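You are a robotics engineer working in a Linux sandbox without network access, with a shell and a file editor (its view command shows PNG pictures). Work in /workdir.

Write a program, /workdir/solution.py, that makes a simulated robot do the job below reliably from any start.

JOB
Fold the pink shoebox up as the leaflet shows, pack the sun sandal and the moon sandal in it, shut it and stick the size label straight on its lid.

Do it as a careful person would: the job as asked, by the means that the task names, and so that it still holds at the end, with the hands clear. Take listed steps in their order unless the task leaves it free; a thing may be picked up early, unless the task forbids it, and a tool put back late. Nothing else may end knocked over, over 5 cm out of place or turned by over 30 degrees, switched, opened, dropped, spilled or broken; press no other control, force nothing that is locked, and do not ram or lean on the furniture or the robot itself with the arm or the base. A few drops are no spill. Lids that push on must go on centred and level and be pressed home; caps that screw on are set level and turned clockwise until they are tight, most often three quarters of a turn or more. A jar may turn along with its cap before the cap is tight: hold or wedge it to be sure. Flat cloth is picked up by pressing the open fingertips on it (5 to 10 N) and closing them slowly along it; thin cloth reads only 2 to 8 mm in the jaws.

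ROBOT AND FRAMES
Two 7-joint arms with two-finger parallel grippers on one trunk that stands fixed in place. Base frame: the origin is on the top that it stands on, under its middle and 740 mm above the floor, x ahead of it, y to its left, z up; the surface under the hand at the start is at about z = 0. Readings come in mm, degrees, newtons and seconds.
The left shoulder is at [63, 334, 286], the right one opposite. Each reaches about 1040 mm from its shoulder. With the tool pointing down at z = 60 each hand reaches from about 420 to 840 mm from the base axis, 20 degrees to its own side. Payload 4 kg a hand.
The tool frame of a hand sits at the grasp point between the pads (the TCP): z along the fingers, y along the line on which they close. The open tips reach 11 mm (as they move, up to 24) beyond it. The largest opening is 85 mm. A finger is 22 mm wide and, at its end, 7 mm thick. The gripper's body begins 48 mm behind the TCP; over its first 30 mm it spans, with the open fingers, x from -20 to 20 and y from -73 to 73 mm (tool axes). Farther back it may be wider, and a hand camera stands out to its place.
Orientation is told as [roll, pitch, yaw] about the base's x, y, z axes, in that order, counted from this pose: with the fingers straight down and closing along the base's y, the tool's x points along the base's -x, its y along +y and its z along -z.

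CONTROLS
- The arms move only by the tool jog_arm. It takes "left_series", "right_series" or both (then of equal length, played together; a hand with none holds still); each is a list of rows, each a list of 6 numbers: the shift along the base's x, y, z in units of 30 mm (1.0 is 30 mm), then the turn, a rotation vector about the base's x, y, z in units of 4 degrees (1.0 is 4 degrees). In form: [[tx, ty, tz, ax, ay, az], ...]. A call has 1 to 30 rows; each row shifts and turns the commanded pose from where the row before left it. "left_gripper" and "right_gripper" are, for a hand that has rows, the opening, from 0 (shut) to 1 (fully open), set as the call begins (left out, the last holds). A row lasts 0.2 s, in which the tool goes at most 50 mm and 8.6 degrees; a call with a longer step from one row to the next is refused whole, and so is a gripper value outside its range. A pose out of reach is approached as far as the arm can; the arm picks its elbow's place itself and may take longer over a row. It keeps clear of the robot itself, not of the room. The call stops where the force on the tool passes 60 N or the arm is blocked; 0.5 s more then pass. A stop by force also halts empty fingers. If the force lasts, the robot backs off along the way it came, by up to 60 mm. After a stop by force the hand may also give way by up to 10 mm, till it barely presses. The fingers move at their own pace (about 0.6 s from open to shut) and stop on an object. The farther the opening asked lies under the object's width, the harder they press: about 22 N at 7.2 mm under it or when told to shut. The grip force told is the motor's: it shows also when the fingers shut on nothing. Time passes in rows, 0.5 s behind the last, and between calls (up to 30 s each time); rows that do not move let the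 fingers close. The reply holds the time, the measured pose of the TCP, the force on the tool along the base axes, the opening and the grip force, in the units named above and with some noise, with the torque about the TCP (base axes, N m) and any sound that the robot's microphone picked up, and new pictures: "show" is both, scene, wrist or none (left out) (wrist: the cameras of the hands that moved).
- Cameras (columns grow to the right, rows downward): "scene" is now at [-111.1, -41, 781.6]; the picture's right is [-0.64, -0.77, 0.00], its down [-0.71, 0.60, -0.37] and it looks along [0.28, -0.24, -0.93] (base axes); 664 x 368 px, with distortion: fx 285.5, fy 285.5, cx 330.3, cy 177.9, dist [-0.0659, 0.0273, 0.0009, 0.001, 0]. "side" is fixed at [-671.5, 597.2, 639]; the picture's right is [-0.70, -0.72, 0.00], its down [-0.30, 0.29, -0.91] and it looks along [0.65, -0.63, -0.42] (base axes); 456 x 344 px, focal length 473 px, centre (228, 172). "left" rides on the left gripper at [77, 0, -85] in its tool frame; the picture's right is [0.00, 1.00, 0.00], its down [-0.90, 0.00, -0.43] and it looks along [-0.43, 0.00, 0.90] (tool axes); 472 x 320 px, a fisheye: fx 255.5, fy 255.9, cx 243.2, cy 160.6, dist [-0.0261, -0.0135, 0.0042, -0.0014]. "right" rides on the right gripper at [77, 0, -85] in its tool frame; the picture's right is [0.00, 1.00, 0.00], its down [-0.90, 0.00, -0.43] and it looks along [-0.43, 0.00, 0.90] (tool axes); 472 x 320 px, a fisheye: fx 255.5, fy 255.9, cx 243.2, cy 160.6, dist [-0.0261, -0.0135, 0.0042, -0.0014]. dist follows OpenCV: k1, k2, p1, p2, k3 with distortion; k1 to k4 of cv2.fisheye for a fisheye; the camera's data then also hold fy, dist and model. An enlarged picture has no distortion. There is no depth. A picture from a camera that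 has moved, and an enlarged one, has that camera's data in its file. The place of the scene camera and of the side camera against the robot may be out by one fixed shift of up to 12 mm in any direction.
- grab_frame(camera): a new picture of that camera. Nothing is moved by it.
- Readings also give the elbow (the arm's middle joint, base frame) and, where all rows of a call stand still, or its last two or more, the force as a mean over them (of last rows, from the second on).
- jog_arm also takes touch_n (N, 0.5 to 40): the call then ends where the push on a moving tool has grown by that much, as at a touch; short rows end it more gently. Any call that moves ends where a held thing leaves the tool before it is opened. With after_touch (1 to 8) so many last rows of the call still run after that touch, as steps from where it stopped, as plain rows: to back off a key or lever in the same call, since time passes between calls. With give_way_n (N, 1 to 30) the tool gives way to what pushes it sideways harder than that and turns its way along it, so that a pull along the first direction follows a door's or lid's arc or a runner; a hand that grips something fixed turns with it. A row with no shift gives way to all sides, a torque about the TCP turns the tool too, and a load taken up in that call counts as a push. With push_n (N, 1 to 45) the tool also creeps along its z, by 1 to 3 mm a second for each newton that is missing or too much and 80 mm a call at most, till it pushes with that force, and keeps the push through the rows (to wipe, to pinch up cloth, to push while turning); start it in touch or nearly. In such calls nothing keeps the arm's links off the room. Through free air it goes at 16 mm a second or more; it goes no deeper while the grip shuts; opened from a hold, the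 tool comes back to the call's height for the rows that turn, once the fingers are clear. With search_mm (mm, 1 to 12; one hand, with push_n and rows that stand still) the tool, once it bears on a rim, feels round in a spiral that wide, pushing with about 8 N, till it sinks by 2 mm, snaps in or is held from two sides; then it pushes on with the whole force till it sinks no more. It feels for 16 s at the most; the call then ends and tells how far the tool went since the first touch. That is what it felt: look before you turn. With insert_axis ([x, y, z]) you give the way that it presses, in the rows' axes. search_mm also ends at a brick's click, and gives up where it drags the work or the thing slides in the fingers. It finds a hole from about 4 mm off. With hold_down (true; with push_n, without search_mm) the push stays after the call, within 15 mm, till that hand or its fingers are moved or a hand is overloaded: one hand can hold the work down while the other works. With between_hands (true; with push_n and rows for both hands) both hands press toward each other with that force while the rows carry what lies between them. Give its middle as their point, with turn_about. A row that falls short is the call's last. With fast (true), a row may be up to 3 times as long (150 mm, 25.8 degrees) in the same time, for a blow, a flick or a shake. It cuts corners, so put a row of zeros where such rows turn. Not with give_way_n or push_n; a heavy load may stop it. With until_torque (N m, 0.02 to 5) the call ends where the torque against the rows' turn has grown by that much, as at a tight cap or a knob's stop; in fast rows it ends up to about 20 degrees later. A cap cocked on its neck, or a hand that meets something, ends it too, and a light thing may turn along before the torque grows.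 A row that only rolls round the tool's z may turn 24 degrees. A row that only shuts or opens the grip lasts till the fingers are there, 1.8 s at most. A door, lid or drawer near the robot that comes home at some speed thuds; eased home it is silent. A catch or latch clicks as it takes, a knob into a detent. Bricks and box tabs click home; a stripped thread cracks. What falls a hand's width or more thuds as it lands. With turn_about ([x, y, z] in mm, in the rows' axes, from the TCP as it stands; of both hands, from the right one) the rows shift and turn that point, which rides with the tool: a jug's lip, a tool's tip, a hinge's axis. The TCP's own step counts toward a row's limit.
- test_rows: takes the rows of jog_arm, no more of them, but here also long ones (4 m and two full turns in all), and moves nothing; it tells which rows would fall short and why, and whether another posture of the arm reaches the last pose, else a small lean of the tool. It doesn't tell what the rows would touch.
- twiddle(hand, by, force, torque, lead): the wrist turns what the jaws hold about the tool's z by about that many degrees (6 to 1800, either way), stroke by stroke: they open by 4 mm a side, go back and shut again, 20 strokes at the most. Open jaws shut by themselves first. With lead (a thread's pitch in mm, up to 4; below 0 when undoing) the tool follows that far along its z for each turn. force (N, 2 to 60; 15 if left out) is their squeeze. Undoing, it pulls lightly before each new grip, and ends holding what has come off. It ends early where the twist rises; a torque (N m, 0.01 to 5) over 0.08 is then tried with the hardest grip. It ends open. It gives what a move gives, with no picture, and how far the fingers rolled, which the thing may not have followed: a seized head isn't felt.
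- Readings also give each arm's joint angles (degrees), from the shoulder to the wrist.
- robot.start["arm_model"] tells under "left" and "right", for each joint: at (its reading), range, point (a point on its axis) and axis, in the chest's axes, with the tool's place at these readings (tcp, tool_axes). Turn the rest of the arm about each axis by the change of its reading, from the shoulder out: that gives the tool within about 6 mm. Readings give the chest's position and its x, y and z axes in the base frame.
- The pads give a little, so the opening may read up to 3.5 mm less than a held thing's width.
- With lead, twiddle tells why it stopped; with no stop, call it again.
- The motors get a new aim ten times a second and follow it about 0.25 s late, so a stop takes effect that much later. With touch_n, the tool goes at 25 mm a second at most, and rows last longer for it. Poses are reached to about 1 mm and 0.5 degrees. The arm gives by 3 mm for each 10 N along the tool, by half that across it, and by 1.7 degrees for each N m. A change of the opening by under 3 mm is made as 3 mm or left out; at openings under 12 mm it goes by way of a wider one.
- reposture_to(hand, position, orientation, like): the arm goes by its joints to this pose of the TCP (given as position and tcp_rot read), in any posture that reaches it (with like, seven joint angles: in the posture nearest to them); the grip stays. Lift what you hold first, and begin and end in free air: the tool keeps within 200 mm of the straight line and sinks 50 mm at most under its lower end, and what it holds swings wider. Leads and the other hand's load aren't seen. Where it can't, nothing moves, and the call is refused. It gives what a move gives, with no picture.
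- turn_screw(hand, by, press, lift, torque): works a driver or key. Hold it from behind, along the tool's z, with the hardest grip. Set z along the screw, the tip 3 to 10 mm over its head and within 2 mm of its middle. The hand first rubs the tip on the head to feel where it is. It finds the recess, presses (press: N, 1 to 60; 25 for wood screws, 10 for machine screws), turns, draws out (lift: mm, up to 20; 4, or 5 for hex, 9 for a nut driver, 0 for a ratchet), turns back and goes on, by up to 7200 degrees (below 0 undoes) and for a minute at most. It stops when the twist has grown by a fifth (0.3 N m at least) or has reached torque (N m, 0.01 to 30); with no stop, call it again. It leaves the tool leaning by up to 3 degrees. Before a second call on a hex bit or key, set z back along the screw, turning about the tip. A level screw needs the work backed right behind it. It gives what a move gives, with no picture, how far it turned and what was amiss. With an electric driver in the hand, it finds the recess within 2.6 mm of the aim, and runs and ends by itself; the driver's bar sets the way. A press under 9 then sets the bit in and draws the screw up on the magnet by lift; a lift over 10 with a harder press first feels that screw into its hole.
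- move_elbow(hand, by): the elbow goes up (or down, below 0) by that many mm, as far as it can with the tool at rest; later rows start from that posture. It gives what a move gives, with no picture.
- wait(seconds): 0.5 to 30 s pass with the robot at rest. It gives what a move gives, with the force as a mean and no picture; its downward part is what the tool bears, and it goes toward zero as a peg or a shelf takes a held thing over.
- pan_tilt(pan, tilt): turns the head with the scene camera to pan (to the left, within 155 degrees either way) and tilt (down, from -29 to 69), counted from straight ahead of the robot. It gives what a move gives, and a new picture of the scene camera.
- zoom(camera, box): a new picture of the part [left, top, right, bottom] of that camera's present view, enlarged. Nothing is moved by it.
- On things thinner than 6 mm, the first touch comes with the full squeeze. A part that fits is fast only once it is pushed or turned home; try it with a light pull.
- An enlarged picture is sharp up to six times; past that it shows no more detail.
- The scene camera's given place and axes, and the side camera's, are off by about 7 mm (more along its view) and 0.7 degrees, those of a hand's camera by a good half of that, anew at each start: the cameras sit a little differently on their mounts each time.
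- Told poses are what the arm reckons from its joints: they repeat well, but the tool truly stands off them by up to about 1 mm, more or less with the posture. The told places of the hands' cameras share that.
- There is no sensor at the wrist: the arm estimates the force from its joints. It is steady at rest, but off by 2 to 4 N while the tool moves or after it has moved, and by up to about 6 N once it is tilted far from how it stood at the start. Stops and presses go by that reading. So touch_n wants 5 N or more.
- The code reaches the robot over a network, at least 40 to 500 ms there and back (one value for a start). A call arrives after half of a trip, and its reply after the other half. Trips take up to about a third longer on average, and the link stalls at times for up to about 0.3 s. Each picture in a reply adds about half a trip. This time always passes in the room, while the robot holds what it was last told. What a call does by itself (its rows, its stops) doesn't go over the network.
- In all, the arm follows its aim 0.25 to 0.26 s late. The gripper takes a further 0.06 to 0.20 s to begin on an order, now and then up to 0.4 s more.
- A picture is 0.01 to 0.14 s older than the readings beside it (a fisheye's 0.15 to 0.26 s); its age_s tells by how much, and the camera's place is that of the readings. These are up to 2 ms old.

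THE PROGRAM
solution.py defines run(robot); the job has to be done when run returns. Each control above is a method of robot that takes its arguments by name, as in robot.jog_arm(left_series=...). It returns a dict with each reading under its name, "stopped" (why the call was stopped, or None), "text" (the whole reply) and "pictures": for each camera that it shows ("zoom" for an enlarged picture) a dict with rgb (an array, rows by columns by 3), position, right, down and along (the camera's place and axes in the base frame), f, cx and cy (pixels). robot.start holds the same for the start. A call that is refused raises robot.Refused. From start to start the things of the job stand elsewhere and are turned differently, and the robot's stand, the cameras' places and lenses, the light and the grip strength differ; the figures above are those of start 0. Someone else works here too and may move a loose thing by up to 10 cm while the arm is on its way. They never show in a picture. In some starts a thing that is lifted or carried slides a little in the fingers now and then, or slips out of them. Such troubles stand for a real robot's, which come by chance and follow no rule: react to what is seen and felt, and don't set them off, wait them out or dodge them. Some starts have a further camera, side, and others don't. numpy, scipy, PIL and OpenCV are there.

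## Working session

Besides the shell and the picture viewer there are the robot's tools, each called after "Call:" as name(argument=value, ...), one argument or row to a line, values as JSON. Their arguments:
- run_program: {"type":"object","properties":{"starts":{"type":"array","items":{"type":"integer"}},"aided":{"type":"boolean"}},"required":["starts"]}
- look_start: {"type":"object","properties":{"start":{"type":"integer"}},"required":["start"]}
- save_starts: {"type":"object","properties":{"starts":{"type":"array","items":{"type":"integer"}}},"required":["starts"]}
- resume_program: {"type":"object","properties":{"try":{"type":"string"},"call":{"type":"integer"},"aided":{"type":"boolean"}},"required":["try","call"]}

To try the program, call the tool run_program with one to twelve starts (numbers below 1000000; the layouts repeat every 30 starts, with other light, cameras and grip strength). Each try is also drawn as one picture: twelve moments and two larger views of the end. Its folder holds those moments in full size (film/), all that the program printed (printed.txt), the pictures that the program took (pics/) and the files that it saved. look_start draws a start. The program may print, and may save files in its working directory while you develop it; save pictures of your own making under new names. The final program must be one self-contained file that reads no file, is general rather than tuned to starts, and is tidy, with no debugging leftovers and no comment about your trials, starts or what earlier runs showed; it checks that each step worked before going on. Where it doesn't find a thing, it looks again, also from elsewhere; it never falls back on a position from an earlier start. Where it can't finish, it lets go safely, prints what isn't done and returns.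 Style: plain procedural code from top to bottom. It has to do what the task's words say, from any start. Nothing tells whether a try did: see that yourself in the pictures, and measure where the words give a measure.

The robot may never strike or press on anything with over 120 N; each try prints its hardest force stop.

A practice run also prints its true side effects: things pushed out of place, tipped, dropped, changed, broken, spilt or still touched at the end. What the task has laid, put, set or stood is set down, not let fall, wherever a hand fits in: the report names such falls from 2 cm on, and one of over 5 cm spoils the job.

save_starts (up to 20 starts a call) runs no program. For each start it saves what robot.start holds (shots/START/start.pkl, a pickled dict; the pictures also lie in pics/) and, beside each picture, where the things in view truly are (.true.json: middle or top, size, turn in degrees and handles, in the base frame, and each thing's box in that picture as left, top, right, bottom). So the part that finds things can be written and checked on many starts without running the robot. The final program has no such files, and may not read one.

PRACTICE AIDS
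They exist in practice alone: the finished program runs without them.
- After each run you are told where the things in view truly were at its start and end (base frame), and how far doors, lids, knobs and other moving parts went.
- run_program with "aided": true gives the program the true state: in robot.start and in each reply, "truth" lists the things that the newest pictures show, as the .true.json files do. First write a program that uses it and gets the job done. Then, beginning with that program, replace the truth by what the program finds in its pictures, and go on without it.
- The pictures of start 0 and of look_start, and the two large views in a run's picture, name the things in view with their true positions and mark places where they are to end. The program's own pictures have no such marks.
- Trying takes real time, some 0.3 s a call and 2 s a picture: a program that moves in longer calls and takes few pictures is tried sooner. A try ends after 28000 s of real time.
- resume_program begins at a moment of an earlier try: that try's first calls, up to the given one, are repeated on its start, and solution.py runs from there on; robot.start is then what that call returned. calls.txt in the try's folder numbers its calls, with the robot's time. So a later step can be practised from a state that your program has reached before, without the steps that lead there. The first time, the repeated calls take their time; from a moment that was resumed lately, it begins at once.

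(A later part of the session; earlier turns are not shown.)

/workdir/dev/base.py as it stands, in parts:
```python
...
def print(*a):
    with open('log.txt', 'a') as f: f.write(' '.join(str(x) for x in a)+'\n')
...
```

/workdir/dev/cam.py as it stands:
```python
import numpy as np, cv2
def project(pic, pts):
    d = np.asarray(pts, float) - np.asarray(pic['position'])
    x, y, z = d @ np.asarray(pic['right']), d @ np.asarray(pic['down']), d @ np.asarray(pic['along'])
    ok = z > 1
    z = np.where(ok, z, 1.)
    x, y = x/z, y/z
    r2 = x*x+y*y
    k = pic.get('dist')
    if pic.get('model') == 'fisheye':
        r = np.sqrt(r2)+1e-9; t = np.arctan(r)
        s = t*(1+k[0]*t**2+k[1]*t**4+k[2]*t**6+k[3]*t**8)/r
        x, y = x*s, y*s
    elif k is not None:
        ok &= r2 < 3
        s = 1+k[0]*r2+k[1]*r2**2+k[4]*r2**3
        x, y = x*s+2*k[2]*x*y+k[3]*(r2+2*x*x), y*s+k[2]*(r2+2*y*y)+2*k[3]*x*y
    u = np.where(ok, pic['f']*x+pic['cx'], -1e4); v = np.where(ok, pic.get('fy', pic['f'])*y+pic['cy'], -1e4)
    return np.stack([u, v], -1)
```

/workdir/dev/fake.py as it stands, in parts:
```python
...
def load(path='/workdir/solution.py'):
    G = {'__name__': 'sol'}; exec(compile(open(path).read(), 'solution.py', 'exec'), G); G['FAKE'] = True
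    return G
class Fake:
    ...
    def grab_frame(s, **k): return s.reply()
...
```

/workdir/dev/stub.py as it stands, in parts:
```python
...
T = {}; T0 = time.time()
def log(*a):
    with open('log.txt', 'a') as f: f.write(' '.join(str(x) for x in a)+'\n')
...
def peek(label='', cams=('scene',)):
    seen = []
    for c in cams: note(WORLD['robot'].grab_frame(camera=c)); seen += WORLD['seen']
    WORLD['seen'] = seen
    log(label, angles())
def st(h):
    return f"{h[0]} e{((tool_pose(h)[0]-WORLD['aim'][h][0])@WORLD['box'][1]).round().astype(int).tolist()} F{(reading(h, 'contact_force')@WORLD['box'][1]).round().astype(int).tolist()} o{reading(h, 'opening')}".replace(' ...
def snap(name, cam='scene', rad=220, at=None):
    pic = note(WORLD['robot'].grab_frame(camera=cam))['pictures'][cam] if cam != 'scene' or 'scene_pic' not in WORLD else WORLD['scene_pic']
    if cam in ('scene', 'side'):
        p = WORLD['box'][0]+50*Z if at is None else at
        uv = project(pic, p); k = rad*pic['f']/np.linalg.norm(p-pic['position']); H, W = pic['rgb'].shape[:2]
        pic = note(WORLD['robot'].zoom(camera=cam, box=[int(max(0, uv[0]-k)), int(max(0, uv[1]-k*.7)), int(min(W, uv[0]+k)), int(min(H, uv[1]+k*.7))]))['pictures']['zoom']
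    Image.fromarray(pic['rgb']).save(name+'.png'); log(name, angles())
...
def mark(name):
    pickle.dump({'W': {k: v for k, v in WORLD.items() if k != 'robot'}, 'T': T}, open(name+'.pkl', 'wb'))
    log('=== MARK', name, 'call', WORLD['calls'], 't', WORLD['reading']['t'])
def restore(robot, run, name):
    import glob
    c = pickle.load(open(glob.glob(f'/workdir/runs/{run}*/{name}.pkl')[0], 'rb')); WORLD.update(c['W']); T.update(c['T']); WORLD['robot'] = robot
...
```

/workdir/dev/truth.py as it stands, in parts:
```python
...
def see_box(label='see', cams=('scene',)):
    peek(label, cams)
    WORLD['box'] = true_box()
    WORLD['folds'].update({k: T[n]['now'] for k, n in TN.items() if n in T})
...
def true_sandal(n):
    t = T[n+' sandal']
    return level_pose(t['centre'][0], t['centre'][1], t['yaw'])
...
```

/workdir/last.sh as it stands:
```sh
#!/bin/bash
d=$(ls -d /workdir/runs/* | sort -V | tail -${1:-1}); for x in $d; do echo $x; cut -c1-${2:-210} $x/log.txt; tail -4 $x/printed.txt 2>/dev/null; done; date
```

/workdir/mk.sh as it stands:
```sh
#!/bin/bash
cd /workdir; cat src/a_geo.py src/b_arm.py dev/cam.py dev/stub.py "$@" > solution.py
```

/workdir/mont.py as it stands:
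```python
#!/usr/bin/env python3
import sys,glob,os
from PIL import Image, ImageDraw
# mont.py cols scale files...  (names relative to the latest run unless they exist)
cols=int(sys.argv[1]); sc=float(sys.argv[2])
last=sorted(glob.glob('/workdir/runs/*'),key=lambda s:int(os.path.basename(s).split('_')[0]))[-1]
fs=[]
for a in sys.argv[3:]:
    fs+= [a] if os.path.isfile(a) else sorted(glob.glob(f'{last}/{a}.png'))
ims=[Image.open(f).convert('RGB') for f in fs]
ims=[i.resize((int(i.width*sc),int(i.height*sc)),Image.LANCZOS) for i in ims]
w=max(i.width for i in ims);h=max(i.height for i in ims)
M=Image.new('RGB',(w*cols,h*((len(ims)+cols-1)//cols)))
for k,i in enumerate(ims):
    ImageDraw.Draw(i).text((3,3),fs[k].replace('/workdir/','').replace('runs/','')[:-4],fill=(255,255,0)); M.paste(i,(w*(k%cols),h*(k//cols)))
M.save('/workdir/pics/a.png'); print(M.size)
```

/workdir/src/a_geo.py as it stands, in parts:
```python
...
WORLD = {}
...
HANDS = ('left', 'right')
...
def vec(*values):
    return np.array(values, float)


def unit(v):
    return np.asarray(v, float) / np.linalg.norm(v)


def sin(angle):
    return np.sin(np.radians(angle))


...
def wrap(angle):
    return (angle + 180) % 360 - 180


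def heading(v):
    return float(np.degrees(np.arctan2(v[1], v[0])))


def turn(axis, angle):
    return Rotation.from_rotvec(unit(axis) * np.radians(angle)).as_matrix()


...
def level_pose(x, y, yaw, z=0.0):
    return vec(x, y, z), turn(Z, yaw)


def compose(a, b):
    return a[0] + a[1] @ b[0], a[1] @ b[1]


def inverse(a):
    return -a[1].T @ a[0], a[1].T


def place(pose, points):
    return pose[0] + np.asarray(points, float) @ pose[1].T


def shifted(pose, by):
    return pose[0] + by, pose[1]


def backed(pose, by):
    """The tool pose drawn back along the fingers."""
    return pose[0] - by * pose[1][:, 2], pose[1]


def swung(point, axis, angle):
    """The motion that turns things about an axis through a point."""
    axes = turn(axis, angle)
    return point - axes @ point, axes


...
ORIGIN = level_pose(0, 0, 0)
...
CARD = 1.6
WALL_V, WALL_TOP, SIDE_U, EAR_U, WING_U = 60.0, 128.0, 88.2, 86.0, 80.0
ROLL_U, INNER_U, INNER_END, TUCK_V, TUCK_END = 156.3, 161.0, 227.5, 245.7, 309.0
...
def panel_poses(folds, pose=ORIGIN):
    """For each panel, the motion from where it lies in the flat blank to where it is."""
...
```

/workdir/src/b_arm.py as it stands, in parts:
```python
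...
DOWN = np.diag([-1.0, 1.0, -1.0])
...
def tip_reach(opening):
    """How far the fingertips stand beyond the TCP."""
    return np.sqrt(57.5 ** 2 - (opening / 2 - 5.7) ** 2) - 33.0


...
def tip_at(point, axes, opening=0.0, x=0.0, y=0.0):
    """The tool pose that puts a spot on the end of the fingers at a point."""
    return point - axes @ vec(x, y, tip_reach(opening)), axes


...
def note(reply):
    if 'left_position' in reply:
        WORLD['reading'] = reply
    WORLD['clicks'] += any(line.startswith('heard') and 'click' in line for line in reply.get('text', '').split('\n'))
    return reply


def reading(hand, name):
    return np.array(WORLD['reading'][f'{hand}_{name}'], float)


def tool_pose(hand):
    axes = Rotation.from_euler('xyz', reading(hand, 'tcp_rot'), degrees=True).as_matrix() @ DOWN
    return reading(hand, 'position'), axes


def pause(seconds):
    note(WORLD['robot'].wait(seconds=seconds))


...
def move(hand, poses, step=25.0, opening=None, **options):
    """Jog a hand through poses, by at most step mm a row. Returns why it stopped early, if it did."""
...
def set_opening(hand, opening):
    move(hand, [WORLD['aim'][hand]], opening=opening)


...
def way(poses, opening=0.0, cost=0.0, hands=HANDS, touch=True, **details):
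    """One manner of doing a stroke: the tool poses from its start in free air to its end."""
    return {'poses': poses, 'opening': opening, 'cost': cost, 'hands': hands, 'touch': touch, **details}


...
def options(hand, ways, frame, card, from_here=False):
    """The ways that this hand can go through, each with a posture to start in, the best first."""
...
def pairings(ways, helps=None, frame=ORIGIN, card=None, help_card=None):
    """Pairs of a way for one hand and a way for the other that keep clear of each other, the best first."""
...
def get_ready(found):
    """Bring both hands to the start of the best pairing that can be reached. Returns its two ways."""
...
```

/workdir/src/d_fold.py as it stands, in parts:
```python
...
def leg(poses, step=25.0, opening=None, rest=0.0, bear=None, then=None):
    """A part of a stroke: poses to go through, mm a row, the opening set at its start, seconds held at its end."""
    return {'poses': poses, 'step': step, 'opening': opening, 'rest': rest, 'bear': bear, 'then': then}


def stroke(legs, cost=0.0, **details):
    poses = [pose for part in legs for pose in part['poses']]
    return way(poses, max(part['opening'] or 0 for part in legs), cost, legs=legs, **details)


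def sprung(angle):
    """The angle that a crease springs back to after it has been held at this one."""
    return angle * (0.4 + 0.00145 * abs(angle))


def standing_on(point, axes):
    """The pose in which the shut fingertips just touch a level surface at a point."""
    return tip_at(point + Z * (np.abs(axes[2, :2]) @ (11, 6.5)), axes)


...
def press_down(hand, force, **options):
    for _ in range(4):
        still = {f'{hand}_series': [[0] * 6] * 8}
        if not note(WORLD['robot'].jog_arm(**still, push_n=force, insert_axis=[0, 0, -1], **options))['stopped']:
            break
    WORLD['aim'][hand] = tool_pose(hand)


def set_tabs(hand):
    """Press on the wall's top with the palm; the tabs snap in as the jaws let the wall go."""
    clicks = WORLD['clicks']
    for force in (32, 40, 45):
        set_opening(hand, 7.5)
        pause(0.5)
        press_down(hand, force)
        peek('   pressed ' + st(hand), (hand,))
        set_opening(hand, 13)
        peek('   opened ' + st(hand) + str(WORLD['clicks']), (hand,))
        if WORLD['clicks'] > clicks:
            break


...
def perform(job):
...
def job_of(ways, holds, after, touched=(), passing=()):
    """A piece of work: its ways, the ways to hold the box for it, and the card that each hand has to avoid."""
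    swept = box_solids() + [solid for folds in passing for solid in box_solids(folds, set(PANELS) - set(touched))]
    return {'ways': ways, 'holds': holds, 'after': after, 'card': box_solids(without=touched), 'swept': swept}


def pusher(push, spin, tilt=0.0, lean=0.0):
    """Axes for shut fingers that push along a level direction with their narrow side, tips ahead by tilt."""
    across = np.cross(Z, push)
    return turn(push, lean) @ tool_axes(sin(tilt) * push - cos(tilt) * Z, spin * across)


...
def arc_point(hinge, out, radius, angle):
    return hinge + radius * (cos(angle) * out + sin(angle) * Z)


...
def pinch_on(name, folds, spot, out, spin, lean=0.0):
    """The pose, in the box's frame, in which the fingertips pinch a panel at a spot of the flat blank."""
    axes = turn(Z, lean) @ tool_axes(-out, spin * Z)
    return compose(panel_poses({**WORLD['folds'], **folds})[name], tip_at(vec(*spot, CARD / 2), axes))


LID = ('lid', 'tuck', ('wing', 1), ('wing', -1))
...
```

Call:
resume_program(
  try="040_start3",
  call=241,
  aided=true,
)

```text
start 3: the program ran to its end; ended at 567 s after 25 calls; force stops 0; side effects: none; picture: runs/041_start3/film.png
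truly, at the start (base frame, mm): pink shoebox middle [306.0, 490.0, 1.0], turned 173.0 degrees; sun sandal middle [332.0, 55.0, 14.0], turned -19.0 degrees; pink shoebox inside top [305.0, 486.0, 2.0], turned 173.0 degrees; moon sandal middle [38.0, 145.0, 14.0], turned -13.0 degrees; size label middle [299.0, 723.0, 75.0], turned 101.0 degrees; label feeder middle [263.0, 716.0, 38.0], turned 101.0 degrees; pink shoebox right front ear middle [206.0, 596.0, 1.0], turned to -0.0 degrees (shut 90.0, open 0.0); pink shoebox right wall top middle [148.0, 510.0, 1.0], turned to 0.0 degrees (shut 90.0, open 0.0); pink shoebox right outer wall middle [185.0, 506.0, 1.0], turned to -0.0 degrees (shut 90.0, open 0.0); pink shoebox right inner wall middle [113.0, 515.0, 1.0], turned to 0.0 degrees (shut 90.0, open 0.0); pink shoebox front wall middle [318.0, 583.0, 1.0], turned to 0.0 degrees (shut 90.0, open 0.0); pink shoebox tuck flap middle [271.0, 216.0, 1.0], turned to -0.0 degrees (shut 90.0, open 0.0); pink shoebox left lid wing middle [387.0, 290.0, 1.0], turned to 0.0 degrees (shut 90.0, open 0.0); pink shoebox right back ear middle [182.0, 413.0, 1.0], turned to 0.0 degrees (shut 90.0, open 0.0); pink shoebox lid middle [282.0, 304.0, 1.0], turned to 0.0 degrees (shut 90.0, open 0.0); pink shoebox left front ear middle [430.0, 567.0, 1.0], turned to -0.0 degrees (shut 90.0, open 0.0)
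truly, at the end (base frame, mm): pink shoebox middle [351.0, 50.0, 1.0], turned -89.0 degrees; sun sandal middle [380.0, -400.0, 14.0], turned 90.0 degrees; pink shoebox inside top [355.0, 50.0, 2.0], turned -89.0 degrees; moon sandal middle [380.0, -481.0, 14.0], turned -90.0 degrees; size label middle [299.0, 723.0, 75.0], turned 101.0 degrees; pink shoebox left wall top middle [349.0, 136.0, 69.0], turned to 93.2 degrees (shut 90.0, open 0.0); pink shoebox left inner wall middle [349.0, 133.0, 35.0], turned to 86.1 degrees (shut 90.0, open 0.0); pink shoebox left outer wall middle [349.0, 138.0, 35.0], turned to 89.6 degrees (shut 90.0, open 0.0); pink shoebox left front ear middle [315.0, 135.0, 34.0], turned to 89.5 degrees (shut 90.0, open 0.0); pink shoebox left back ear middle [382.0, 137.0, 34.0], turned to 89.5 degrees (shut 90.0, open 0.0); pink shoebox right wall top middle [353.0, -36.0, 69.0], turned to 91.3 degrees (shut 90.0, open 0.0); pink shoebox left lid wing middle [459.0, 158.0, 102.0], turned to -1.3 degrees (shut 90.0, open 0.0); pink shoebox front wall middle [290.0, 48.0, 35.0], turned to 89.0 degrees (shut 90.0, open 0.0); pink shoebox back wall middle [411.0, 51.0, 35.0], turned to 89.3 degrees (shut 90.0, open 0.0); pink shoebox right lid wing middle [464.0, -53.0, 102.0], turned to -1.1 degrees (shut 90.0, open 0.0); pink shoebox lid middle [461.0, 52.0, 102.0], turned to -55.8 degrees (shut 90.0, open 0.0)
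truly, parts that move: pink shoebox right front ear turns from 90 (shut) to 0 (open) degrees: -0 at the start, -0 to 90.1 on the way, 90 at the end; pink shoebox right wall top turns from 90 (shut) to 0 (open) degrees: 0 at the start, 0 to 91.4 on the way, 91.3 at the end; pink shoebox right outer wall turns from 90 (shut) to 0 (open) degrees: -0 at the start, -0 to 90.4 on the way, 90.3 at the end; pink shoebox right inner wall turns from 90 (shut) to 0 (open) degrees: 0 at the start, 0 to 139.2 on the way, 88 at the end; pink shoebox front wall turns from 90 (shut) to 0 (open) degrees: 0 at the start, 0 to 89 on the way, 89 at the end; pink shoebox tuck flap turns from 90 (shut) to 0 (open) degrees: -0 at the start, -0 to 48.7 on the way, 48.7 at the end; pink shoebox left lid wing turns from 90 (shut) to 0 (open) degrees: 0 at the start, -1.4 to 0 on the way, -1.3 at the end; pink shoebox right back ear turns from 90 (shut) to 0 (open) degrees: 0 at the start, 0 to 90 on the way, 90 at the end
```

```bash
cd /workdir && ./last.sh;  ./mont.py 1 1 'r*'
```

```text
/workdir/runs/041_start3
  ready 10 [('left', 35, 14, (1, 0, 42, -1)), ('right', 4, 62, ((86, 0, 69.7), 180, -15))] dq 5.0 real 173
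   pressed l e[0,0,0] F[-4,-6,31] o8.0 #253 t552 box[350,50,1]y-89t0 front=88 back?89 lid?-51 tuck?49 fe+=90 be+=90 o+=90 r+=91 i+=88 fe-=90 be-=90 o-=90 r-=74 i-=104
   opened l e[0,0,2] F[-1,-1,1] o13.20 #255 t555 r-=64 i-=112
   pressed l e[0,0,0] F[-7,-9,40] o7.6 #259 t559 box[351,50,1]y-89t0 front=89 r-=95 i-=85
   opened l e[0,0,1] F[0,-2,0] o12.81 #261 t561 r-=93 i-=86
see #264 t566 lid=-56
r-1 #266 t566 
=== MARK h-1 call 266 t 565.7
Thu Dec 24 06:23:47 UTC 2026
(664, 370)
```

View /workdir/pics/a.png

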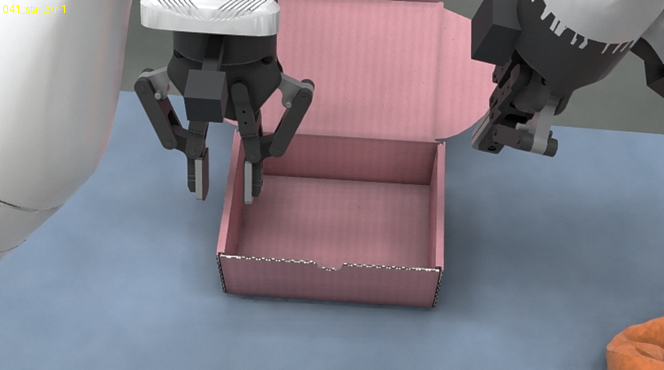

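```bash
cd /workdir && sed -i 's/for force in (32, 40, 45):/for force in (40, 45, 45):/' src/d_fold.py
cat > dev/e1.py <<'E'
def run(robot):
    try: main(robot)
    except Exception: log(traceback.format_exc()[-300:])
def close(cam, name, p, rad=22):
    pic = note(WORLD['robot'].grab_frame(camera=cam))['pictures'][cam]
    uv = project(pic, p); k = rad*pic['f']/np.linalg.norm(p-pic['position']); H, W = pic['rgb'].shape[:2]
    pic = note(WORLD['robot'].zoom(camera=cam, box=[int(max(0, uv[0]-k)), int(max(0, uv[1]-k*.7)), int(min(W, uv[0]+k)), int(min(H, uv[1]+k*.7))]))['pictures']['zoom']
    Image.fromarray(pic['rgb']).save(name+'.png')
def cam_at(p, eye, spin=1):
    al = unit(p-eye); r = unit(np.cross(al, Z))*spin if abs(al[2]) < 0.99 else X*spin
    C = np.c_[r, np.cross(al, r), al]; M = np.c_[vec(0, 1, 0), unit(vec(-.9, 0, -.43)), unit(vec(-.43, 0, .9))]
    ax = C @ M.T
    return eye-ax@vec(77, 0, -85), ax
def main(robot):
    restore(robot, '041_start3', 'h-1')
    log(T['sun sandal'])
    p = vec(380, -440, 14)
    for i, eye in enumerate([p+(0, 0, 190), p+(0, 130, 150), p+(140, 0, 150)]):
        ways = [way([cam_at(p, eye, s)]*2, 85, touch=False) for s in (1, -1)]
        try: w, _ = get_ready(pairings(ways))
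        except RuntimeError: continue
        set_opening(w['hand'], 85); close(w['hand'], f's{i}', p, 100)
    a = true_sandal('sun')
    ps = [compose(a, tip_at(vec(0, y, 40), DOWN)) for y in (-35, 35)]
    for q in ps:
        w, _ = get_ready(pairings([way([q, shifted(q, -38*Z)])])); h = w['hand']; set_opening(h, 0)
        move(h, [shifted(q, -38*Z)], 3, touch_n=6); log('probe', q[0], tool_pose(h)[0][2]-tip_reach(0))
        move(h, [q])
    p = vec(*T['size label']['centre']); f = unit(p-vec(*T['label feeder']['centre'][:2], 75)); s = np.cross(Z, f)
    for i, eye in enumerate([p+(0, 0, 190), p+f*170+60*Z, p-s*170+f*30+50*Z]):
        ways = [way([cam_at(p, eye, s)]*2, 85, touch=False) for s in (1, -1)]
        try: w, _ = get_ready(pairings(ways))
        except RuntimeError: continue
        set_opening(w['hand'], 85); close(w['hand'], f't{i}', p, 100)
E
./mk.sh dev/truth.py src/d_fold.py dev/e1.py
```

```text
(no output)
```

Call:
resume_program(
  try="041_start3",
  call=266,
  aided=true,
)

```text
start 3: the program ran to its end; ended at 647 s after 41 calls; force stops 0; side effects: none; picture: runs/042_start3/film.png
truly, at the start (base frame, mm): pink shoebox middle [306.0, 490.0, 1.0], turned 173.0 degrees; sun sandal middle [332.0, 55.0, 14.0], turned -19.0 degrees; pink shoebox inside top [305.0, 486.0, 2.0], turned 173.0 degrees; moon sandal middle [38.0, 145.0, 14.0], turned -13.0 degrees; size label middle [299.0, 723.0, 75.0], turned 101.0 degrees; label feeder middle [263.0, 716.0, 38.0], turned 101.0 degrees; pink shoebox right front ear middle [206.0, 596.0, 1.0], turned to -0.0 degrees (shut 90.0, open 0.0); pink shoebox right wall top middle [148.0, 510.0, 1.0], turned to 0.0 degrees (shut 90.0, open 0.0); pink shoebox right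 outer wall middle [185.0, 506.0, 1.0], turned to -0.0 degrees (shut 90.0, open 0.0); pink shoebox right inner wall middle [113.0, 515.0, 1.0], turned to 0.0 degrees (shut 90.0, open 0.0); pink shoebox front wall middle [318.0, 583.0, 1.0], turned to 0.0 degrees (shut 90.0, open 0.0); pink shoebox tuck flap middle [271.0, 216.0, 1.0], turned to -0.0 degrees (shut 90.0, open 0.0); pink shoebox left lid wing middle [387.0, 290.0, 1.0], turned to 0.0 degrees (shut 90.0, open 0.0); pink shoebox right back ear middle [182.0, 413.0, 1.0], turned to 0.0 degrees (shut 90.0, open 0.0); pink shoebox lid middle [282.0, 304.0, 1.0], turned to 0.0 degrees (shut 90.0, open 0.0); pink shoebox left front ear middle [430.0, 567.0, 1.0], turned to -0.0 degrees (shut 90.0, open 0.0)
truly, at the end (base frame, mm): pink shoebox middle [351.0, 50.0, 1.0], turned -89.0 degrees; sun sandal middle [380.0, -400.0, 14.0], turned 90.0 degrees; pink shoebox inside top [355.0, 50.0, 2.0], turned -89.0 degrees; moon sandal middle [380.0, -481.0, 14.0], turned -90.0 degrees; size label middle [299.0, 723.0, 75.0], turned 101.0 degrees; label feeder middle [263.0, 716.0, 38.0], turned 101.0 degrees; orange t-shirt middle [195.0, -254.0, 26.0], its own corners (two of the hem, then the upper outer ends) [[177.0, -246.0, 1.0], [211.0, -305.0, 1.0], [233.0, -341.0, 5.0], [128.0, -181.0, 1.0]], the middle of its top edge [195.0, -369.0, 1.0], 24% lying open; folded t-shirt middle [270.0, -695.0, 31.0], turned 91.0 degrees; folded t-shirt middle [276.0, -701.0, 52.0], turned 90.0 degrees; folded t-shirt middle [267.0, -699.0, 10.0], turned 89.0 degrees; pink shoebox right outer wall middle [353.0, -39.0, 35.0], turned to 89.6 degrees (shut 90.0, open 0.0); pink shoebox right wall top middle [353.0, -36.0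, 69.0], turned to 91.3 degrees (shut 90.0, open 0.0); pink shoebox right inner wall middle [353.0, -33.0, 35.0], turned to 88.1 degrees (shut 90.0, open 0.0); pink shoebox right lid wing middle [464.0, -53.0, 102.0], turned to -1.1 degrees (shut 90.0, open 0.0)
truly, parts that move: pink shoebox right front ear turns from 90 (shut) to 0 (open) degrees: -0 at the start, -0 to -0 on the way, -0 at the end; pink shoebox right wall top turns from 90 (shut) to 0 (open) degrees: 0 at the start, 0 to 91.4 on the way, 91.3 at the end; pink shoebox right outer wall turns from 90 (shut) to 0 (open) degrees: -0 at the start, -0 to 90.4 on the way, 89.6 at the end; pink shoebox right inner wall turns from 90 (shut) to 0 (open) degrees: 0 at the start, 0 to 88.1 on the way, 88.1 at the end; pink shoebox front wall turns from 90 (shut) to 0 (open) degrees: 0 at the start, 0 to 89 on the way, 89 at the end; pink shoebox tuck flap turns from 90 (shut) to 0 (open) degrees: -0 at the start, -0 to 48.7 on the way, 48.6 at the end; pink shoebox left lid wing turns from 90 (shut) to 0 (open) degrees: 0 at the start, -1.3 to 0 on the way, -1.3 at the end; pink shoebox right back ear turns from 90 (shut) to 0 (open) degrees: 0 at the start, 0 to 0 on the way, 0 at the end
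```

```bash
cd /workdir && ./last.sh;  ./mont.py 3 1 's?' 't?'
```

```text
/workdir/runs/042_start3
{'name': 'sun sandal', 'centre': [380.0, -400.0, 14.0], 'size': [49.0, 128.0, 28.0], 'yaw': 90.0, 'tilt': 0, 'foot_top_z': [0.0, 29.0]}
  ready 7 [('left', 7, 93, None), ('right', 8, 0, None)] dq 3.0 real 75
  ready 8 [('left', 11, 29, None), ('right', 0, 0, None)] dq 1.0 real 85
  ready 6 [('right', 5, 136, None), ('left', 16, 0, None)] dq 2.0 real 101
  ready 6 [('right', 3, 58, None), ('left', 0, 0, None)] dq 2.0 real 107
   STOP stopped in row 8 (right hand): the force on the tool changed by as much as was asked; the commanded pose now lies on the row's line, as far along as the tool got
probe [ 415.  -400.    64.2] 23.4832192447006
  ready 6 [('right', 8, 58, None), ('left', 0, 0, None)] dq 1.0 real 113
   STOP stopped in row 8 (right hand): the force on the tool changed by as much as was asked; the commanded pose now lies on the row's line, as far along as the tool got
probe [ 345.  -400.    64.2] 23.9832192447006
  ready 6 [('left', 7, 59, None), ('right', 0, 0, None)] dq 2.0 real 120
  ready 6 [('left', 8, 35, None), ('right', 0, 0, None)] dq 1.0 real 129
  ready 6 [('left', 7, 32, None), ('right', 0, 0, None)] dq 0.0 real 135
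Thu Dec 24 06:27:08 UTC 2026
(1416, 944)
```

View /workdir/pics/a.png

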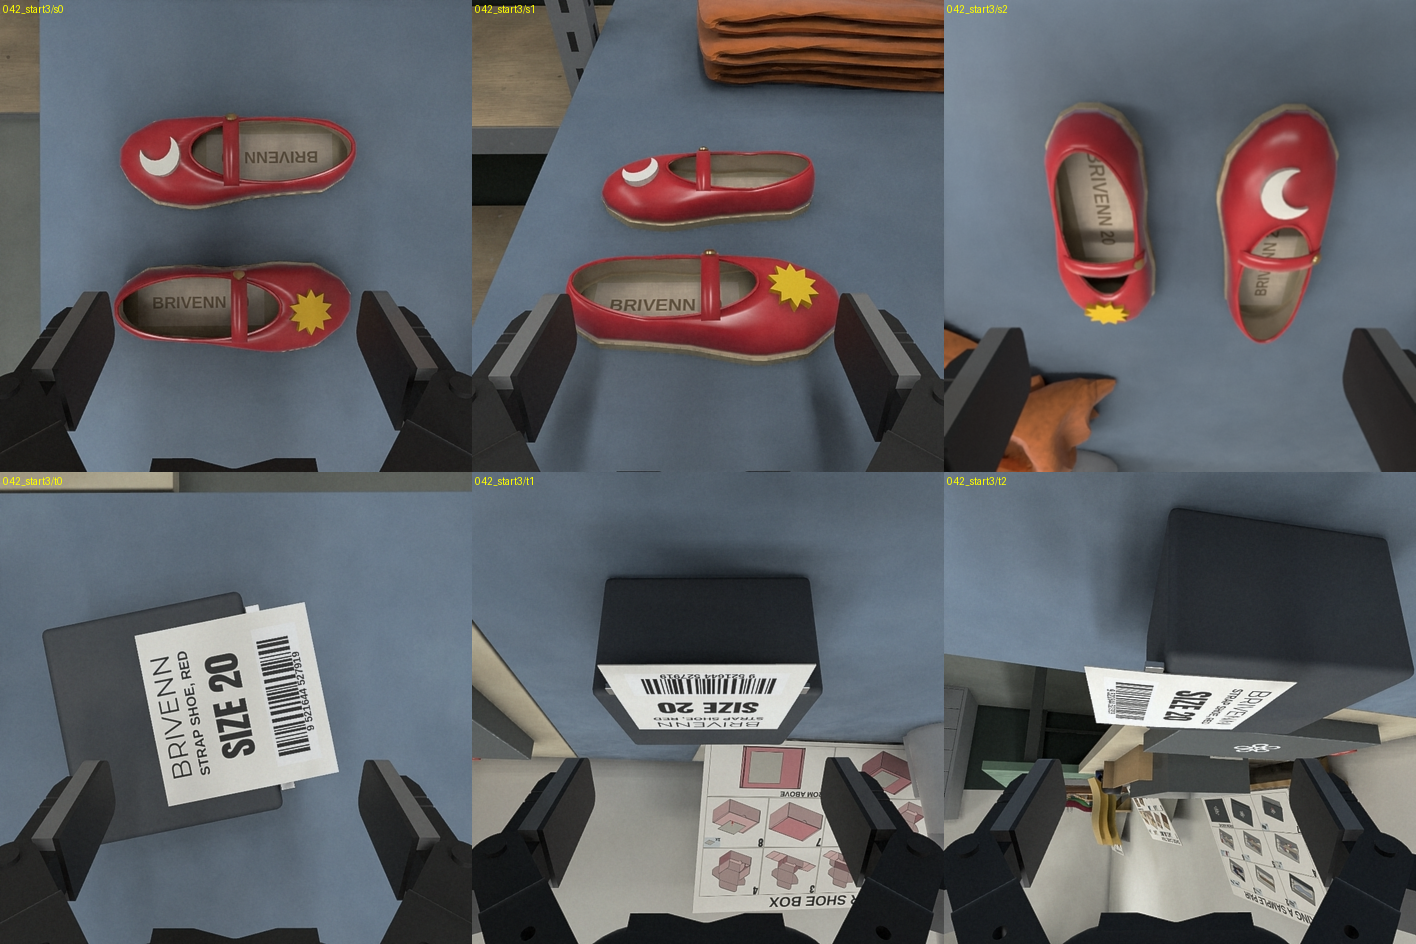

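```bash
cd /workdir
cat dev/maps.py; python3 dev/maps.py 0 2 4 1 5 6
```

```text
import pickle,json,glob,sys
sys.path.insert(0,'dev')
from cam import *
from PIL import Image
res=4.
xs=np.arange(1000,-400,-res); ys=np.arange(1000,-1000,-res)
G=np.stack(list(np.meshgrid(xs,ys,indexing='ij'))+[np.zeros((len(xs),len(ys)))],-1)
def px(p): return (int((1000-p[1])/res),int((1000-p[0])/res))
out=[]
for s in map(int,sys.argv[1:]):
    d=pickle.load(open(f'shots/{s}/start.pkl','rb'))
    im=np.zeros(G.shape,np.uint8)
    for c in ['side','left','right','scene']:
        p=d['pictures'][c]; uv=project(p,G).astype(np.float32)
        w=cv2.remap(p['rgb'],uv[...,0],uv[...,1],cv2.INTER_LINEAR)
        m=w.sum(2)>0; im[m]=w[m]
    th={}
    for f in glob.glob(f'shots/{s}/pics/*.true.json'):
        for t in json.load(open(f))['things']: th[t['name']]=t
    for n,t in th.items():
        if 'size' in t and 'centre' in t:
            a=np.radians(t['yaw']);R=np.array([[np.cos(a),-np.sin(a)],[np.sin(a),np.cos(a)]])
            q=[px(np.array(t['centre'][:2])+R@(np.array(k)*t['size'][:2])/2) for k in [(1,1),(1,-1),(-1,-1),(-1,1)]]
            cv2.polylines(im,[np.array(q)],True,(255,255,0),1)
    for y in (330,-330):
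        for r in (46,243,734): cv2.circle(im,px((60,y)),int(r/res),(0,255,0) if y>0 else (0,255,255),1)
    cv2.putText(im,str(s),(5,20),0,0.7,(255,255,255),2)
    out.append(im)
while len(out)%4: out.append(out[0]*0)
Image.fromarray(np.vstack([np.hstack(out[i:i+4]) for i in range(0,len(out),4)])).save('pics/a.png')
```

View /workdir/pics/a.png

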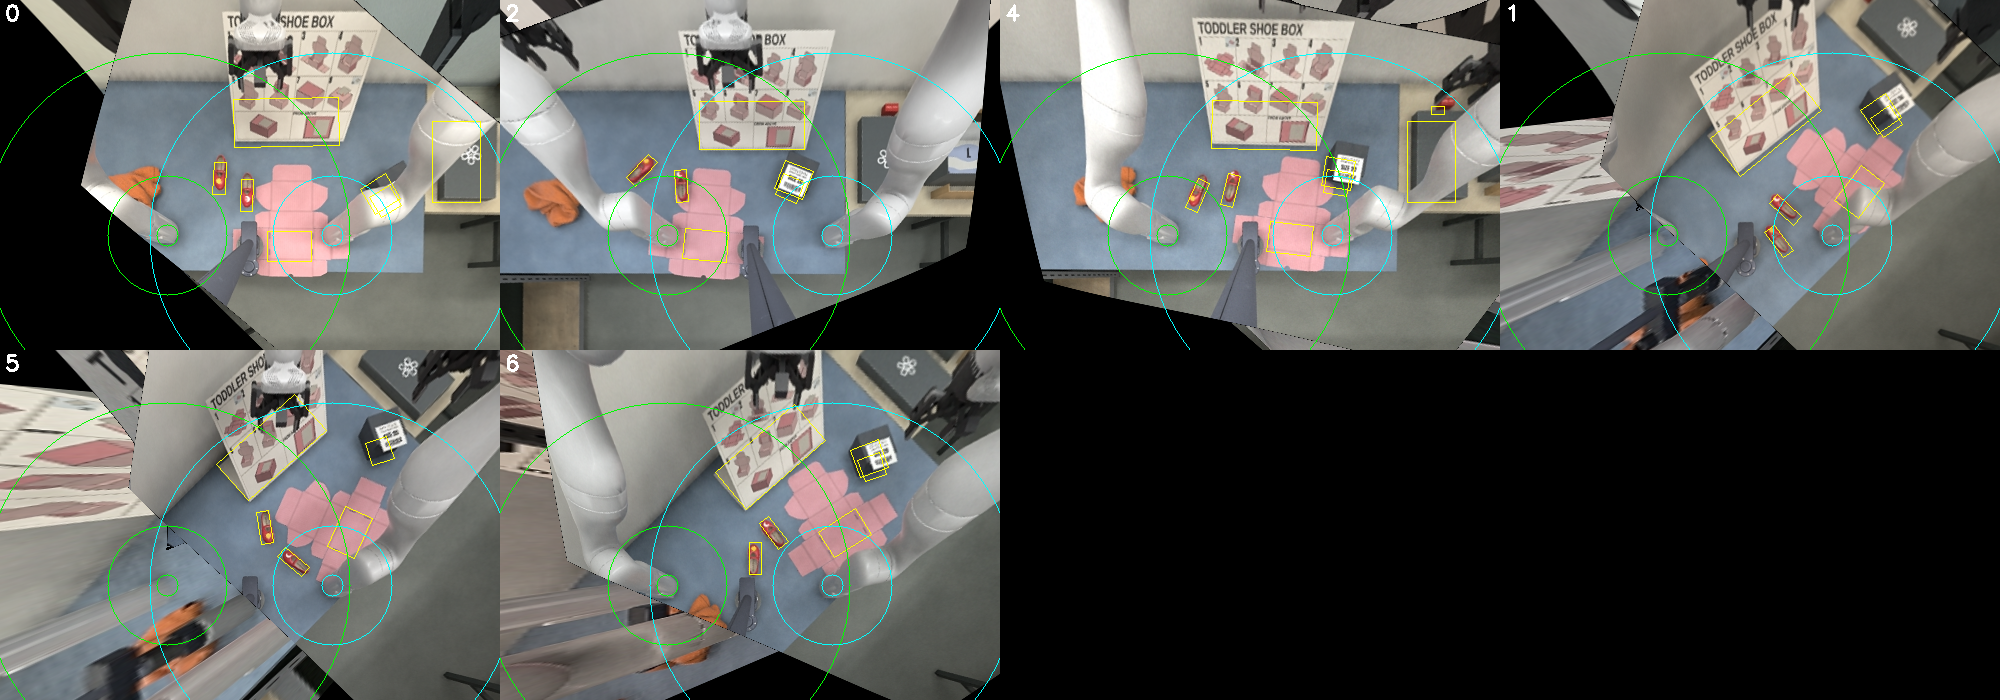

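```bash
cd /workdir
cat >> src/d_fold.py <<'E'


def tuck_holds(side):
    """Ways to hold the lid, and the box with it, by the tuck flap."""
    ways = []
    for u, spin, lean, bend in itertools.product((45, 15), (1, -1), (0, 15, -15, 30, -30, 45, -45), (0, 15, -15)):
        grip = pinch_on('tuck', {}, (side * u, TUCK_END - 25), Y, spin, lean)
        grip = compose(swung(place(grip, Z * tip_reach(0)), X, bend), grip)
        ways.append(stroke([leg([backed(grip, 70), grip], opening=45), leg([grip], opening=0)],
                           abs(lean) / 4 + abs(bend) + (45 - u) / 10, tag=(u, spin, lean, bend)))
    return ways


def wing_job(side, angle=162):
    """Hook a finger under a wing and take it over, while the other hand holds the lid."""
    name, out, ways = ('wing', side), side * X, []
    lid, start = panel_poses(WORLD['folds'])['lid'], WORLD['folds']['wing', side]
    hinge = vec(side * WING_U, 200, CARD / 2)
    for spin, lean, tilt in itertools.product((1, -1), (30, 15, 45, 0), (38, 30)):
        def at(path):
            poses = []
            for radius, a in path:
                axes = pusher(-out, spin, np.interp(a, (60, 160), (tilt, 15))) @ turn(X, spin * side * lean)
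                poses.append(compose(lid, tip_at(arc_point(hinge, out, radius, a), axes, x=11 * np.sign(axes[:, 0] @ -out))))
            return poses

        under = at([(75, start - 20), (51, start - 24)])
        back = at([(48, a) for a in np.linspace(angle, sprung(angle) - 20, 5)[1:]])
        legs = [leg([backed(under[0], 70)] + under, opening=0),
                leg(at([(48, a) for a in np.r_[start - 10:angle:15, angle]]), 8, rest=5),
                leg(back + [backed(back[-1], 60)], 15)]
        ways.append(stroke(legs, abs(lean - 25) / 3 + 38 - tilt, tag=(spin, lean, tilt)))
    return job_of(ways, tuck_holds(-side), {name: sprung(angle) - 6}, [name], [{name: 90}, {name: angle}])


def shut_job():
    """A finger on the tuck flap's back curls the lid over and leads the flap in behind the front wall."""
    ways, folds = [], WORLD['folds']
    for spin, lean, tilt in itertools.product((1, -1), (0, 15, -15, 30, -30), (0, 10)):
        def at(lid, tuck, off=0.0):
            stand = folds['back'] + lid + tuck
            axes = pusher(-Y, spin, np.interp(stand, (80, 180, 260), (25, 0, -15 - tilt)), lean)
            edge = 1 if stand < 180 else -1
            spot = place(panel_poses({**folds, 'lid': lid, 'tuck': tuck})['tuck'], (0, TUCK_V + 31 + 11 * edge, -off))
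            return tip_at(spot, axes, x=11 * edge * np.sign(axes[:, 0] @ -Y))

        start = at(folds['lid'], folds['tuck'], 15)
        path = [(lid, np.interp(lid, (folds['lid'], -10, 45), (folds['tuck'], 95, 120))) for lid in np.linspace(folds['lid'], 62, 13)]
        legs = [leg([backed(start, 60), start], opening=0)] + [leg([at(*p) for p in path[i:i + 2]], 6) for i in range(0, 13, 2)]
        legs += [leg([at(68, 108)], 5), leg([at(68, 108, 15)], 5), leg([backed(at(68, 108, 15), 80)])]
        ways.append(stroke(legs, abs(lean) / 2 + tilt / 3, tag=(spin, lean, tilt)))
    return job_of(ways, None, {'lid': 68, 'tuck': 100}, LID)


def press_lid_job():
    ways = []
    for spin, tilt in itertools.product(range(0, 360, 90), (0, 15, -15, 30, -30)):
        axes = turn(Z, spin) @ turn(Y, tilt) @ DOWN
        arc = [standing_on(place(panel_poses({**WORLD['folds'], 'lid': lid})['lid'], (0, TUCK_V - 25, 0)), axes)
               for lid in np.linspace(min(WORLD['folds']['lid'], 80) - 12, 88, 4)]
        legs = [leg([backed(arc[0], 40), arc[0]], opening=0), leg(arc, 5, then=lambda hand: press_down(hand, 10)),
                leg([backed(arc[-1], 80)], 10)]
        ways.append(stroke(legs, abs(tilt) / 2, tag=(spin, tilt)))
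    return job_of(ways, None, {'lid': 90, 'tuck': 90}, LID)
E
cat > src/e_pack.py <<'E'
# ---------------------------------------------------------------- the sandals

SANDAL_BALLS = np.array([(x, 0, 14, 25) for x in (-42, -14, 14, 42)], float)


def sandal_grips():
    return [(tip_at(vec(-8, 0, 9 + 8 * sin(abs(lean))), turn(Y, lean) @ turn(Z, spin) @ DOWN, 40), abs(lean) / 3)
            for spin in (0, 180) for lean in (0, 15, -15, 30, -30, 45, -45)]


def carry(name, spots):
    """Take a sandal to the best of some spots, each a pose and a cost."""
    start, plans = WORLD['sandals'][name], []
    for hand, (grip, cost) in itertools.product(HANDS, sandal_grips()):
        pose = compose(start, grip)
        take = way([backed(pose, 80), pose, shifted(pose, 110 * Z)], 70, cost, (hand,), grip=grip)
        puts = [way([shifted(pose, 90 * spot[1][:, 2]), pose], 50, extra, (hand,), spot=spot)
                for spot, extra in spots for pose in [compose(spot, grip)]]
        best = [options(hand, ways, ORIGIN, [])[:1] for ways in ([take], puts)]
        if all(best):
            plans.append((best[0][0]['cost'] + best[1][0]['cost'], take, puts))
    _, take, puts = min(plans, key=lambda plan: plan[0])
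    hand = get_ready(pairings([take]))[0]['hand']
    move(hand, take['poses'][:2], opening=70)
    set_opening(hand, 28)
    pause(0.5)
    move(hand, take['poses'][2:])
    width = float(reading(hand, 'opening'))
    log('  width', width, reading(hand, 'contact_force'))
    WORLD['load'][hand] = np.c_[place(inverse(take['grip']), SANDAL_BALLS[:, :3]), SANDAL_BALLS[:, 3]]
    put = get_ready(pairings(puts, card=[]))[0]
    move(hand, put['poses'], 10)
    WORLD['load'][hand] = np.zeros((0, 4))
    peek('  put ' + st(hand), (hand,)); log(T[name + ' sandal'])
    set_opening(hand, width + 9)
    move(hand, put['poses'][:1], 10)
    WORLD['sandals'][name] = put['spot']


def beds(end):
    """Where a sandal is let go in the box: on its inner edge, so that the hand leans clear of the wall."""
    return [((vec(0, 27 if end > 0 else -22, 11), turn(X, 15 * end) @ turn(Z, yaw))) for yaw in (0, 180)]
E
cat > dev/e1.py <<'E'
def run(robot):
    try: main(robot)
    except Exception: log(traceback.format_exc()[-400:])
def where(n):
    t = T[n]; log('  ', n, place(inverse(WORLD['box']), t['centre']), wrap(t['yaw']-heading(WORLD['box'][1][:, 0])), t['tilt'])
def main(robot):
    restore(robot, '041_start3', 'h-1')
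    WORLD['sandals'] = {'sun': level_pose(380, -400, 180), 'moon': level_pose(380, -481, 0)}
    for n, end, k in (('sun', 1, 0), ('moon', -1, 1)):
        carry(n, [(compose(WORLD['box'], beds(end)[k]), 0)]); see_box('see', ('scene', 'left', 'right')); where(n+' sandal')
    where('sun sandal'); snap('p'); mark('i')
    WORLD['verbose'] = 1
    for side in (1, -1):
        perform(wing_job(side)); see_box('see', ('scene', 'left', 'right'))
    snap('q'); mark('j')
    perform(shut_job()); see_box('see', ('scene', 'left', 'right')); snap('r')
    if WORLD['folds']['lid'] > 55: perform(press_lid_job()); see_box(); snap('s'); mark('k')
E
./mk.sh dev/truth.py src/d_fold.py src/e_pack.py dev/e1.py; python3 dev/fake.py runs/041_start3/h-1.pkl 2>&1 | grep -E '  ready|NONE|Error|!!!'
python3 - <<'E'
import sys,pickle; sys.path.insert(0,'dev')
import fake, numpy as np
G=fake.load(); G['restore'](None,'041_start3','h-1')
for s in (1,-1):
  for w in G['wing_job'](s)['ways']:
    if w['tag'][1:]==(30,38): print(s,w['tag'], w['poses'][2][1][:,2].round(2))
E
```

```text
  ready 7 [('right', 4, 65, None), ('left', 21, 0, None)] dq 0.0 real 0
  ready 6 [('right', 7, 61, None), ('left', 0, 0, None)] dq 0.0 real 1
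  ready 6 [('right', 8, 65, None), ('left', 0, 0, None)] dq 0.0 real 1
  ready 7 [('right', 6, 61, None), ('left', 0, 0, None)] dq 0.0 real 1
  ready 6 [('right', 22, 57, (1, 0, 38)), ('left', 3, 52, (45, 1, 0, 0))] dq 0.0 real 2
   NONE left work all 0 nocard 0 nothing 0
   NONE left help all 472 nocard 472 nothing 472
   NONE right work all 8 nocard 8 nothing 8
   NONE right help all 440 nocard 440 nothing 440
    raise RuntimeError('the hands find no way to the work')
RuntimeError: the hands find no way to the work
1 (1, 30, 38) [-0.5  0.8 -0.3]
1 (-1, 30, 38) [-0.5  0.8 -0.3]
-1 (1, 30, 38) [ 0.5  0.8 -0.3]
-1 (-1, 30, 38) [ 0.5  0.8 -0.3]
```

```bash
cd /workdir && sed -i 's/@ turn(X, spin \* side \* lean)/@ turn(X, -spin * side * lean)/' src/d_fold.py && ./mk.sh dev/truth.py src/d_fold.py src/e_pack.py dev/e1.py; python3 dev/fake.py runs/041_start3/h-1.pkl 2>&1 | grep -E '  ready|NONE|Error|!!!'
```

```text
  ready 7 [('right', 4, 65, None), ('left', 21, 0, None)] dq 0.0 real 1
  ready 6 [('right', 7, 61, None), ('left', 0, 0, None)] dq 0.0 real 1
  ready 6 [('right', 8, 65, None), ('left', 0, 0, None)] dq 0.0 real 1
  ready 7 [('right', 6, 61, None), ('left', 0, 0, None)] dq 0.0 real 1
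  ready 8 [('right', 9, 34, (1, 15, 38)), ('left', 3, 52, (45, 1, 0, 0))] dq 0.0 real 2
  ready 8 [('left', 10, 34, (1, 15, 38)), ('right', 5, 52, (45, 1, 0, 0))] dq 0.0 real 2
  ready 7 [('left', 30, 78, (-1, 15, 0)), ('right', 6, 0, None)] dq 0.0 real 3
  ready 6 [('left', 5, 75, (90, 0)), ('right', 0, 0, None)] dq 0.0 real 3
```

Call:
resume_program(
  try="041_start3",
  call=266,
  aided=true,
)

```text
start 3: the program ran to its end; ended at 732 s after 121 calls; force stops 0; side effects: none; picture: runs/043_start3/film.png
truly, at the start (base frame, mm): pink shoebox middle [306.0, 490.0, 1.0], turned 173.0 degrees; sun sandal middle [332.0, 55.0, 14.0], turned -19.0 degrees; pink shoebox inside top [305.0, 486.0, 2.0], turned 173.0 degrees; moon sandal middle [38.0, 145.0, 14.0], turned -13.0 degrees; size label middle [299.0, 723.0, 75.0], turned 101.0 degrees; label feeder middle [263.0, 716.0, 38.0], turned 101.0 degrees; pink shoebox right front ear middle [206.0, 596.0, 1.0], turned to -0.0 degrees (shut 90.0, open 0.0); pink shoebox right wall top middle [148.0, 510.0, 1.0], turned to 0.0 degrees (shut 90.0, open 0.0); pink shoebox right outer wall middle [185.0, 506.0, 1.0], turned to -0.0 degrees (shut 90.0, open 0.0); pink shoebox right inner wall middle [113.0, 515.0, 1.0], turned to 0.0 degrees (shut 90.0, open 0.0); pink shoebox front wall middle [318.0, 583.0, 1.0], turned to 0.0 degrees (shut 90.0, open 0.0); pink shoebox tuck flap middle [271.0, 216.0, 1.0], turned to -0.0 degrees (shut 90.0, open 0.0); pink shoebox left lid wing middle [387.0, 290.0, 1.0], turned to 0.0 degrees (shut 90.0, open 0.0); pink shoebox right back ear middle [182.0, 413.0, 1.0], turned to 0.0 degrees (shut 90.0, open 0.0); pink shoebox lid middle [282.0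, 304.0, 1.0], turned to 0.0 degrees (shut 90.0, open 0.0); pink shoebox left front ear middle [430.0, 567.0, 1.0], turned to -0.0 degrees (shut 90.0, open 0.0)
truly, at the end (base frame, mm): pink shoebox middle [383.0, 79.0, 1.0], turned -86.0 degrees; sun sandal middle [393.0, 63.0, 19.0], turned -12.0 degrees; pink shoebox inside top [387.0, 80.0, 2.0], turned -86.0 degrees; moon sandal middle [352.0, 78.0, 16.0], turned -1.0 degrees; size label middle [299.0, 723.0, 75.0], turned 101.0 degrees; pink shoebox tuck flap middle [357.0, 77.0, 179.0], turned to 51.4 degrees (shut 90.0, open 0.0); pink shoebox left lid wing middle [385.0, 157.0, 110.0], turned to 95.7 degrees (shut 90.0, open 0.0); pink shoebox right lid wing middle [397.0, 3.0, 110.0], turned to 96.0 degrees (shut 90.0, open 0.0); pink shoebox left wall top middle [376.0, 165.0, 69.0], turned to 93.0 degrees (shut 90.0, open 0.0); pink shoebox front wall middle [323.0, 75.0, 35.0], turned to 89.5 degrees (shut 90.0, open 0.0); pink shoebox lid middle [414.0, 82.0, 121.0], turned to 26.9 degrees (shut 90.0, open 0.0); pink shoebox right wall top middle [389.0, -7.0, 69.0], turned to 91.1 degrees (shut 90.0, open 0.0); pink shoebox left outer wall middle [376.0, 168.0, 35.0], turned to 89.6 degrees (shut 90.0, open 0.0); pink shoebox left inner wall middle [377.0, 163.0, 35.0], turned to 86.4 degrees (shut 90.0, open 0.0); pink shoebox right inner wall middle [389.0, -4.0, 35.0], turned to 88.3 degrees (shut 90.0, open 0.0); pink shoebox right outer wall middle [389.0, -9.0, 35.0], turned to 89.6 degrees (shut 90.0, open 0.0)
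truly, parts that move: pink shoebox right front ear turns from 90 (shut) to 0 (open) degrees: -0 at the start, -0 to 89.5 on the way, 89.5 at the end; pink shoebox right wall top turns from 90 (shut) to 0 (open) degrees: 0 at the start, 0 to 91.3 on the way, 91.1 at the end; pink shoebox right outer wall turns from 90 (shut) to 0 (open) degrees: -0 at the start, -0 to 89.6 on the way, 89.6 at the end; pink shoebox right inner wall turns from 90 (shut) to 0 (open) degrees: 0 at the start, 0 to 88.3 on the way, 88.3 at the end; pink shoebox front wall turns from 90 (shut) to 0 (open) degrees: 0 at the start, 0 to 89.5 on the way, 89.5 at the end; pink shoebox tuck flap turns from 90 (shut) to 0 (open) degrees: -0 at the start, -0 to 106.3 on the way, 51.4 at the end; pink shoebox left lid wing turns from 90 (shut) to 0 (open) degrees: 0 at the start, -1.3 to 163.2 on the way, 95.7 at the end; pink shoebox right back ear turns from 90 (shut) to 0 (open) degrees: 0 at the start, 0 to 89.5 on the way, 89.5 at the end
```

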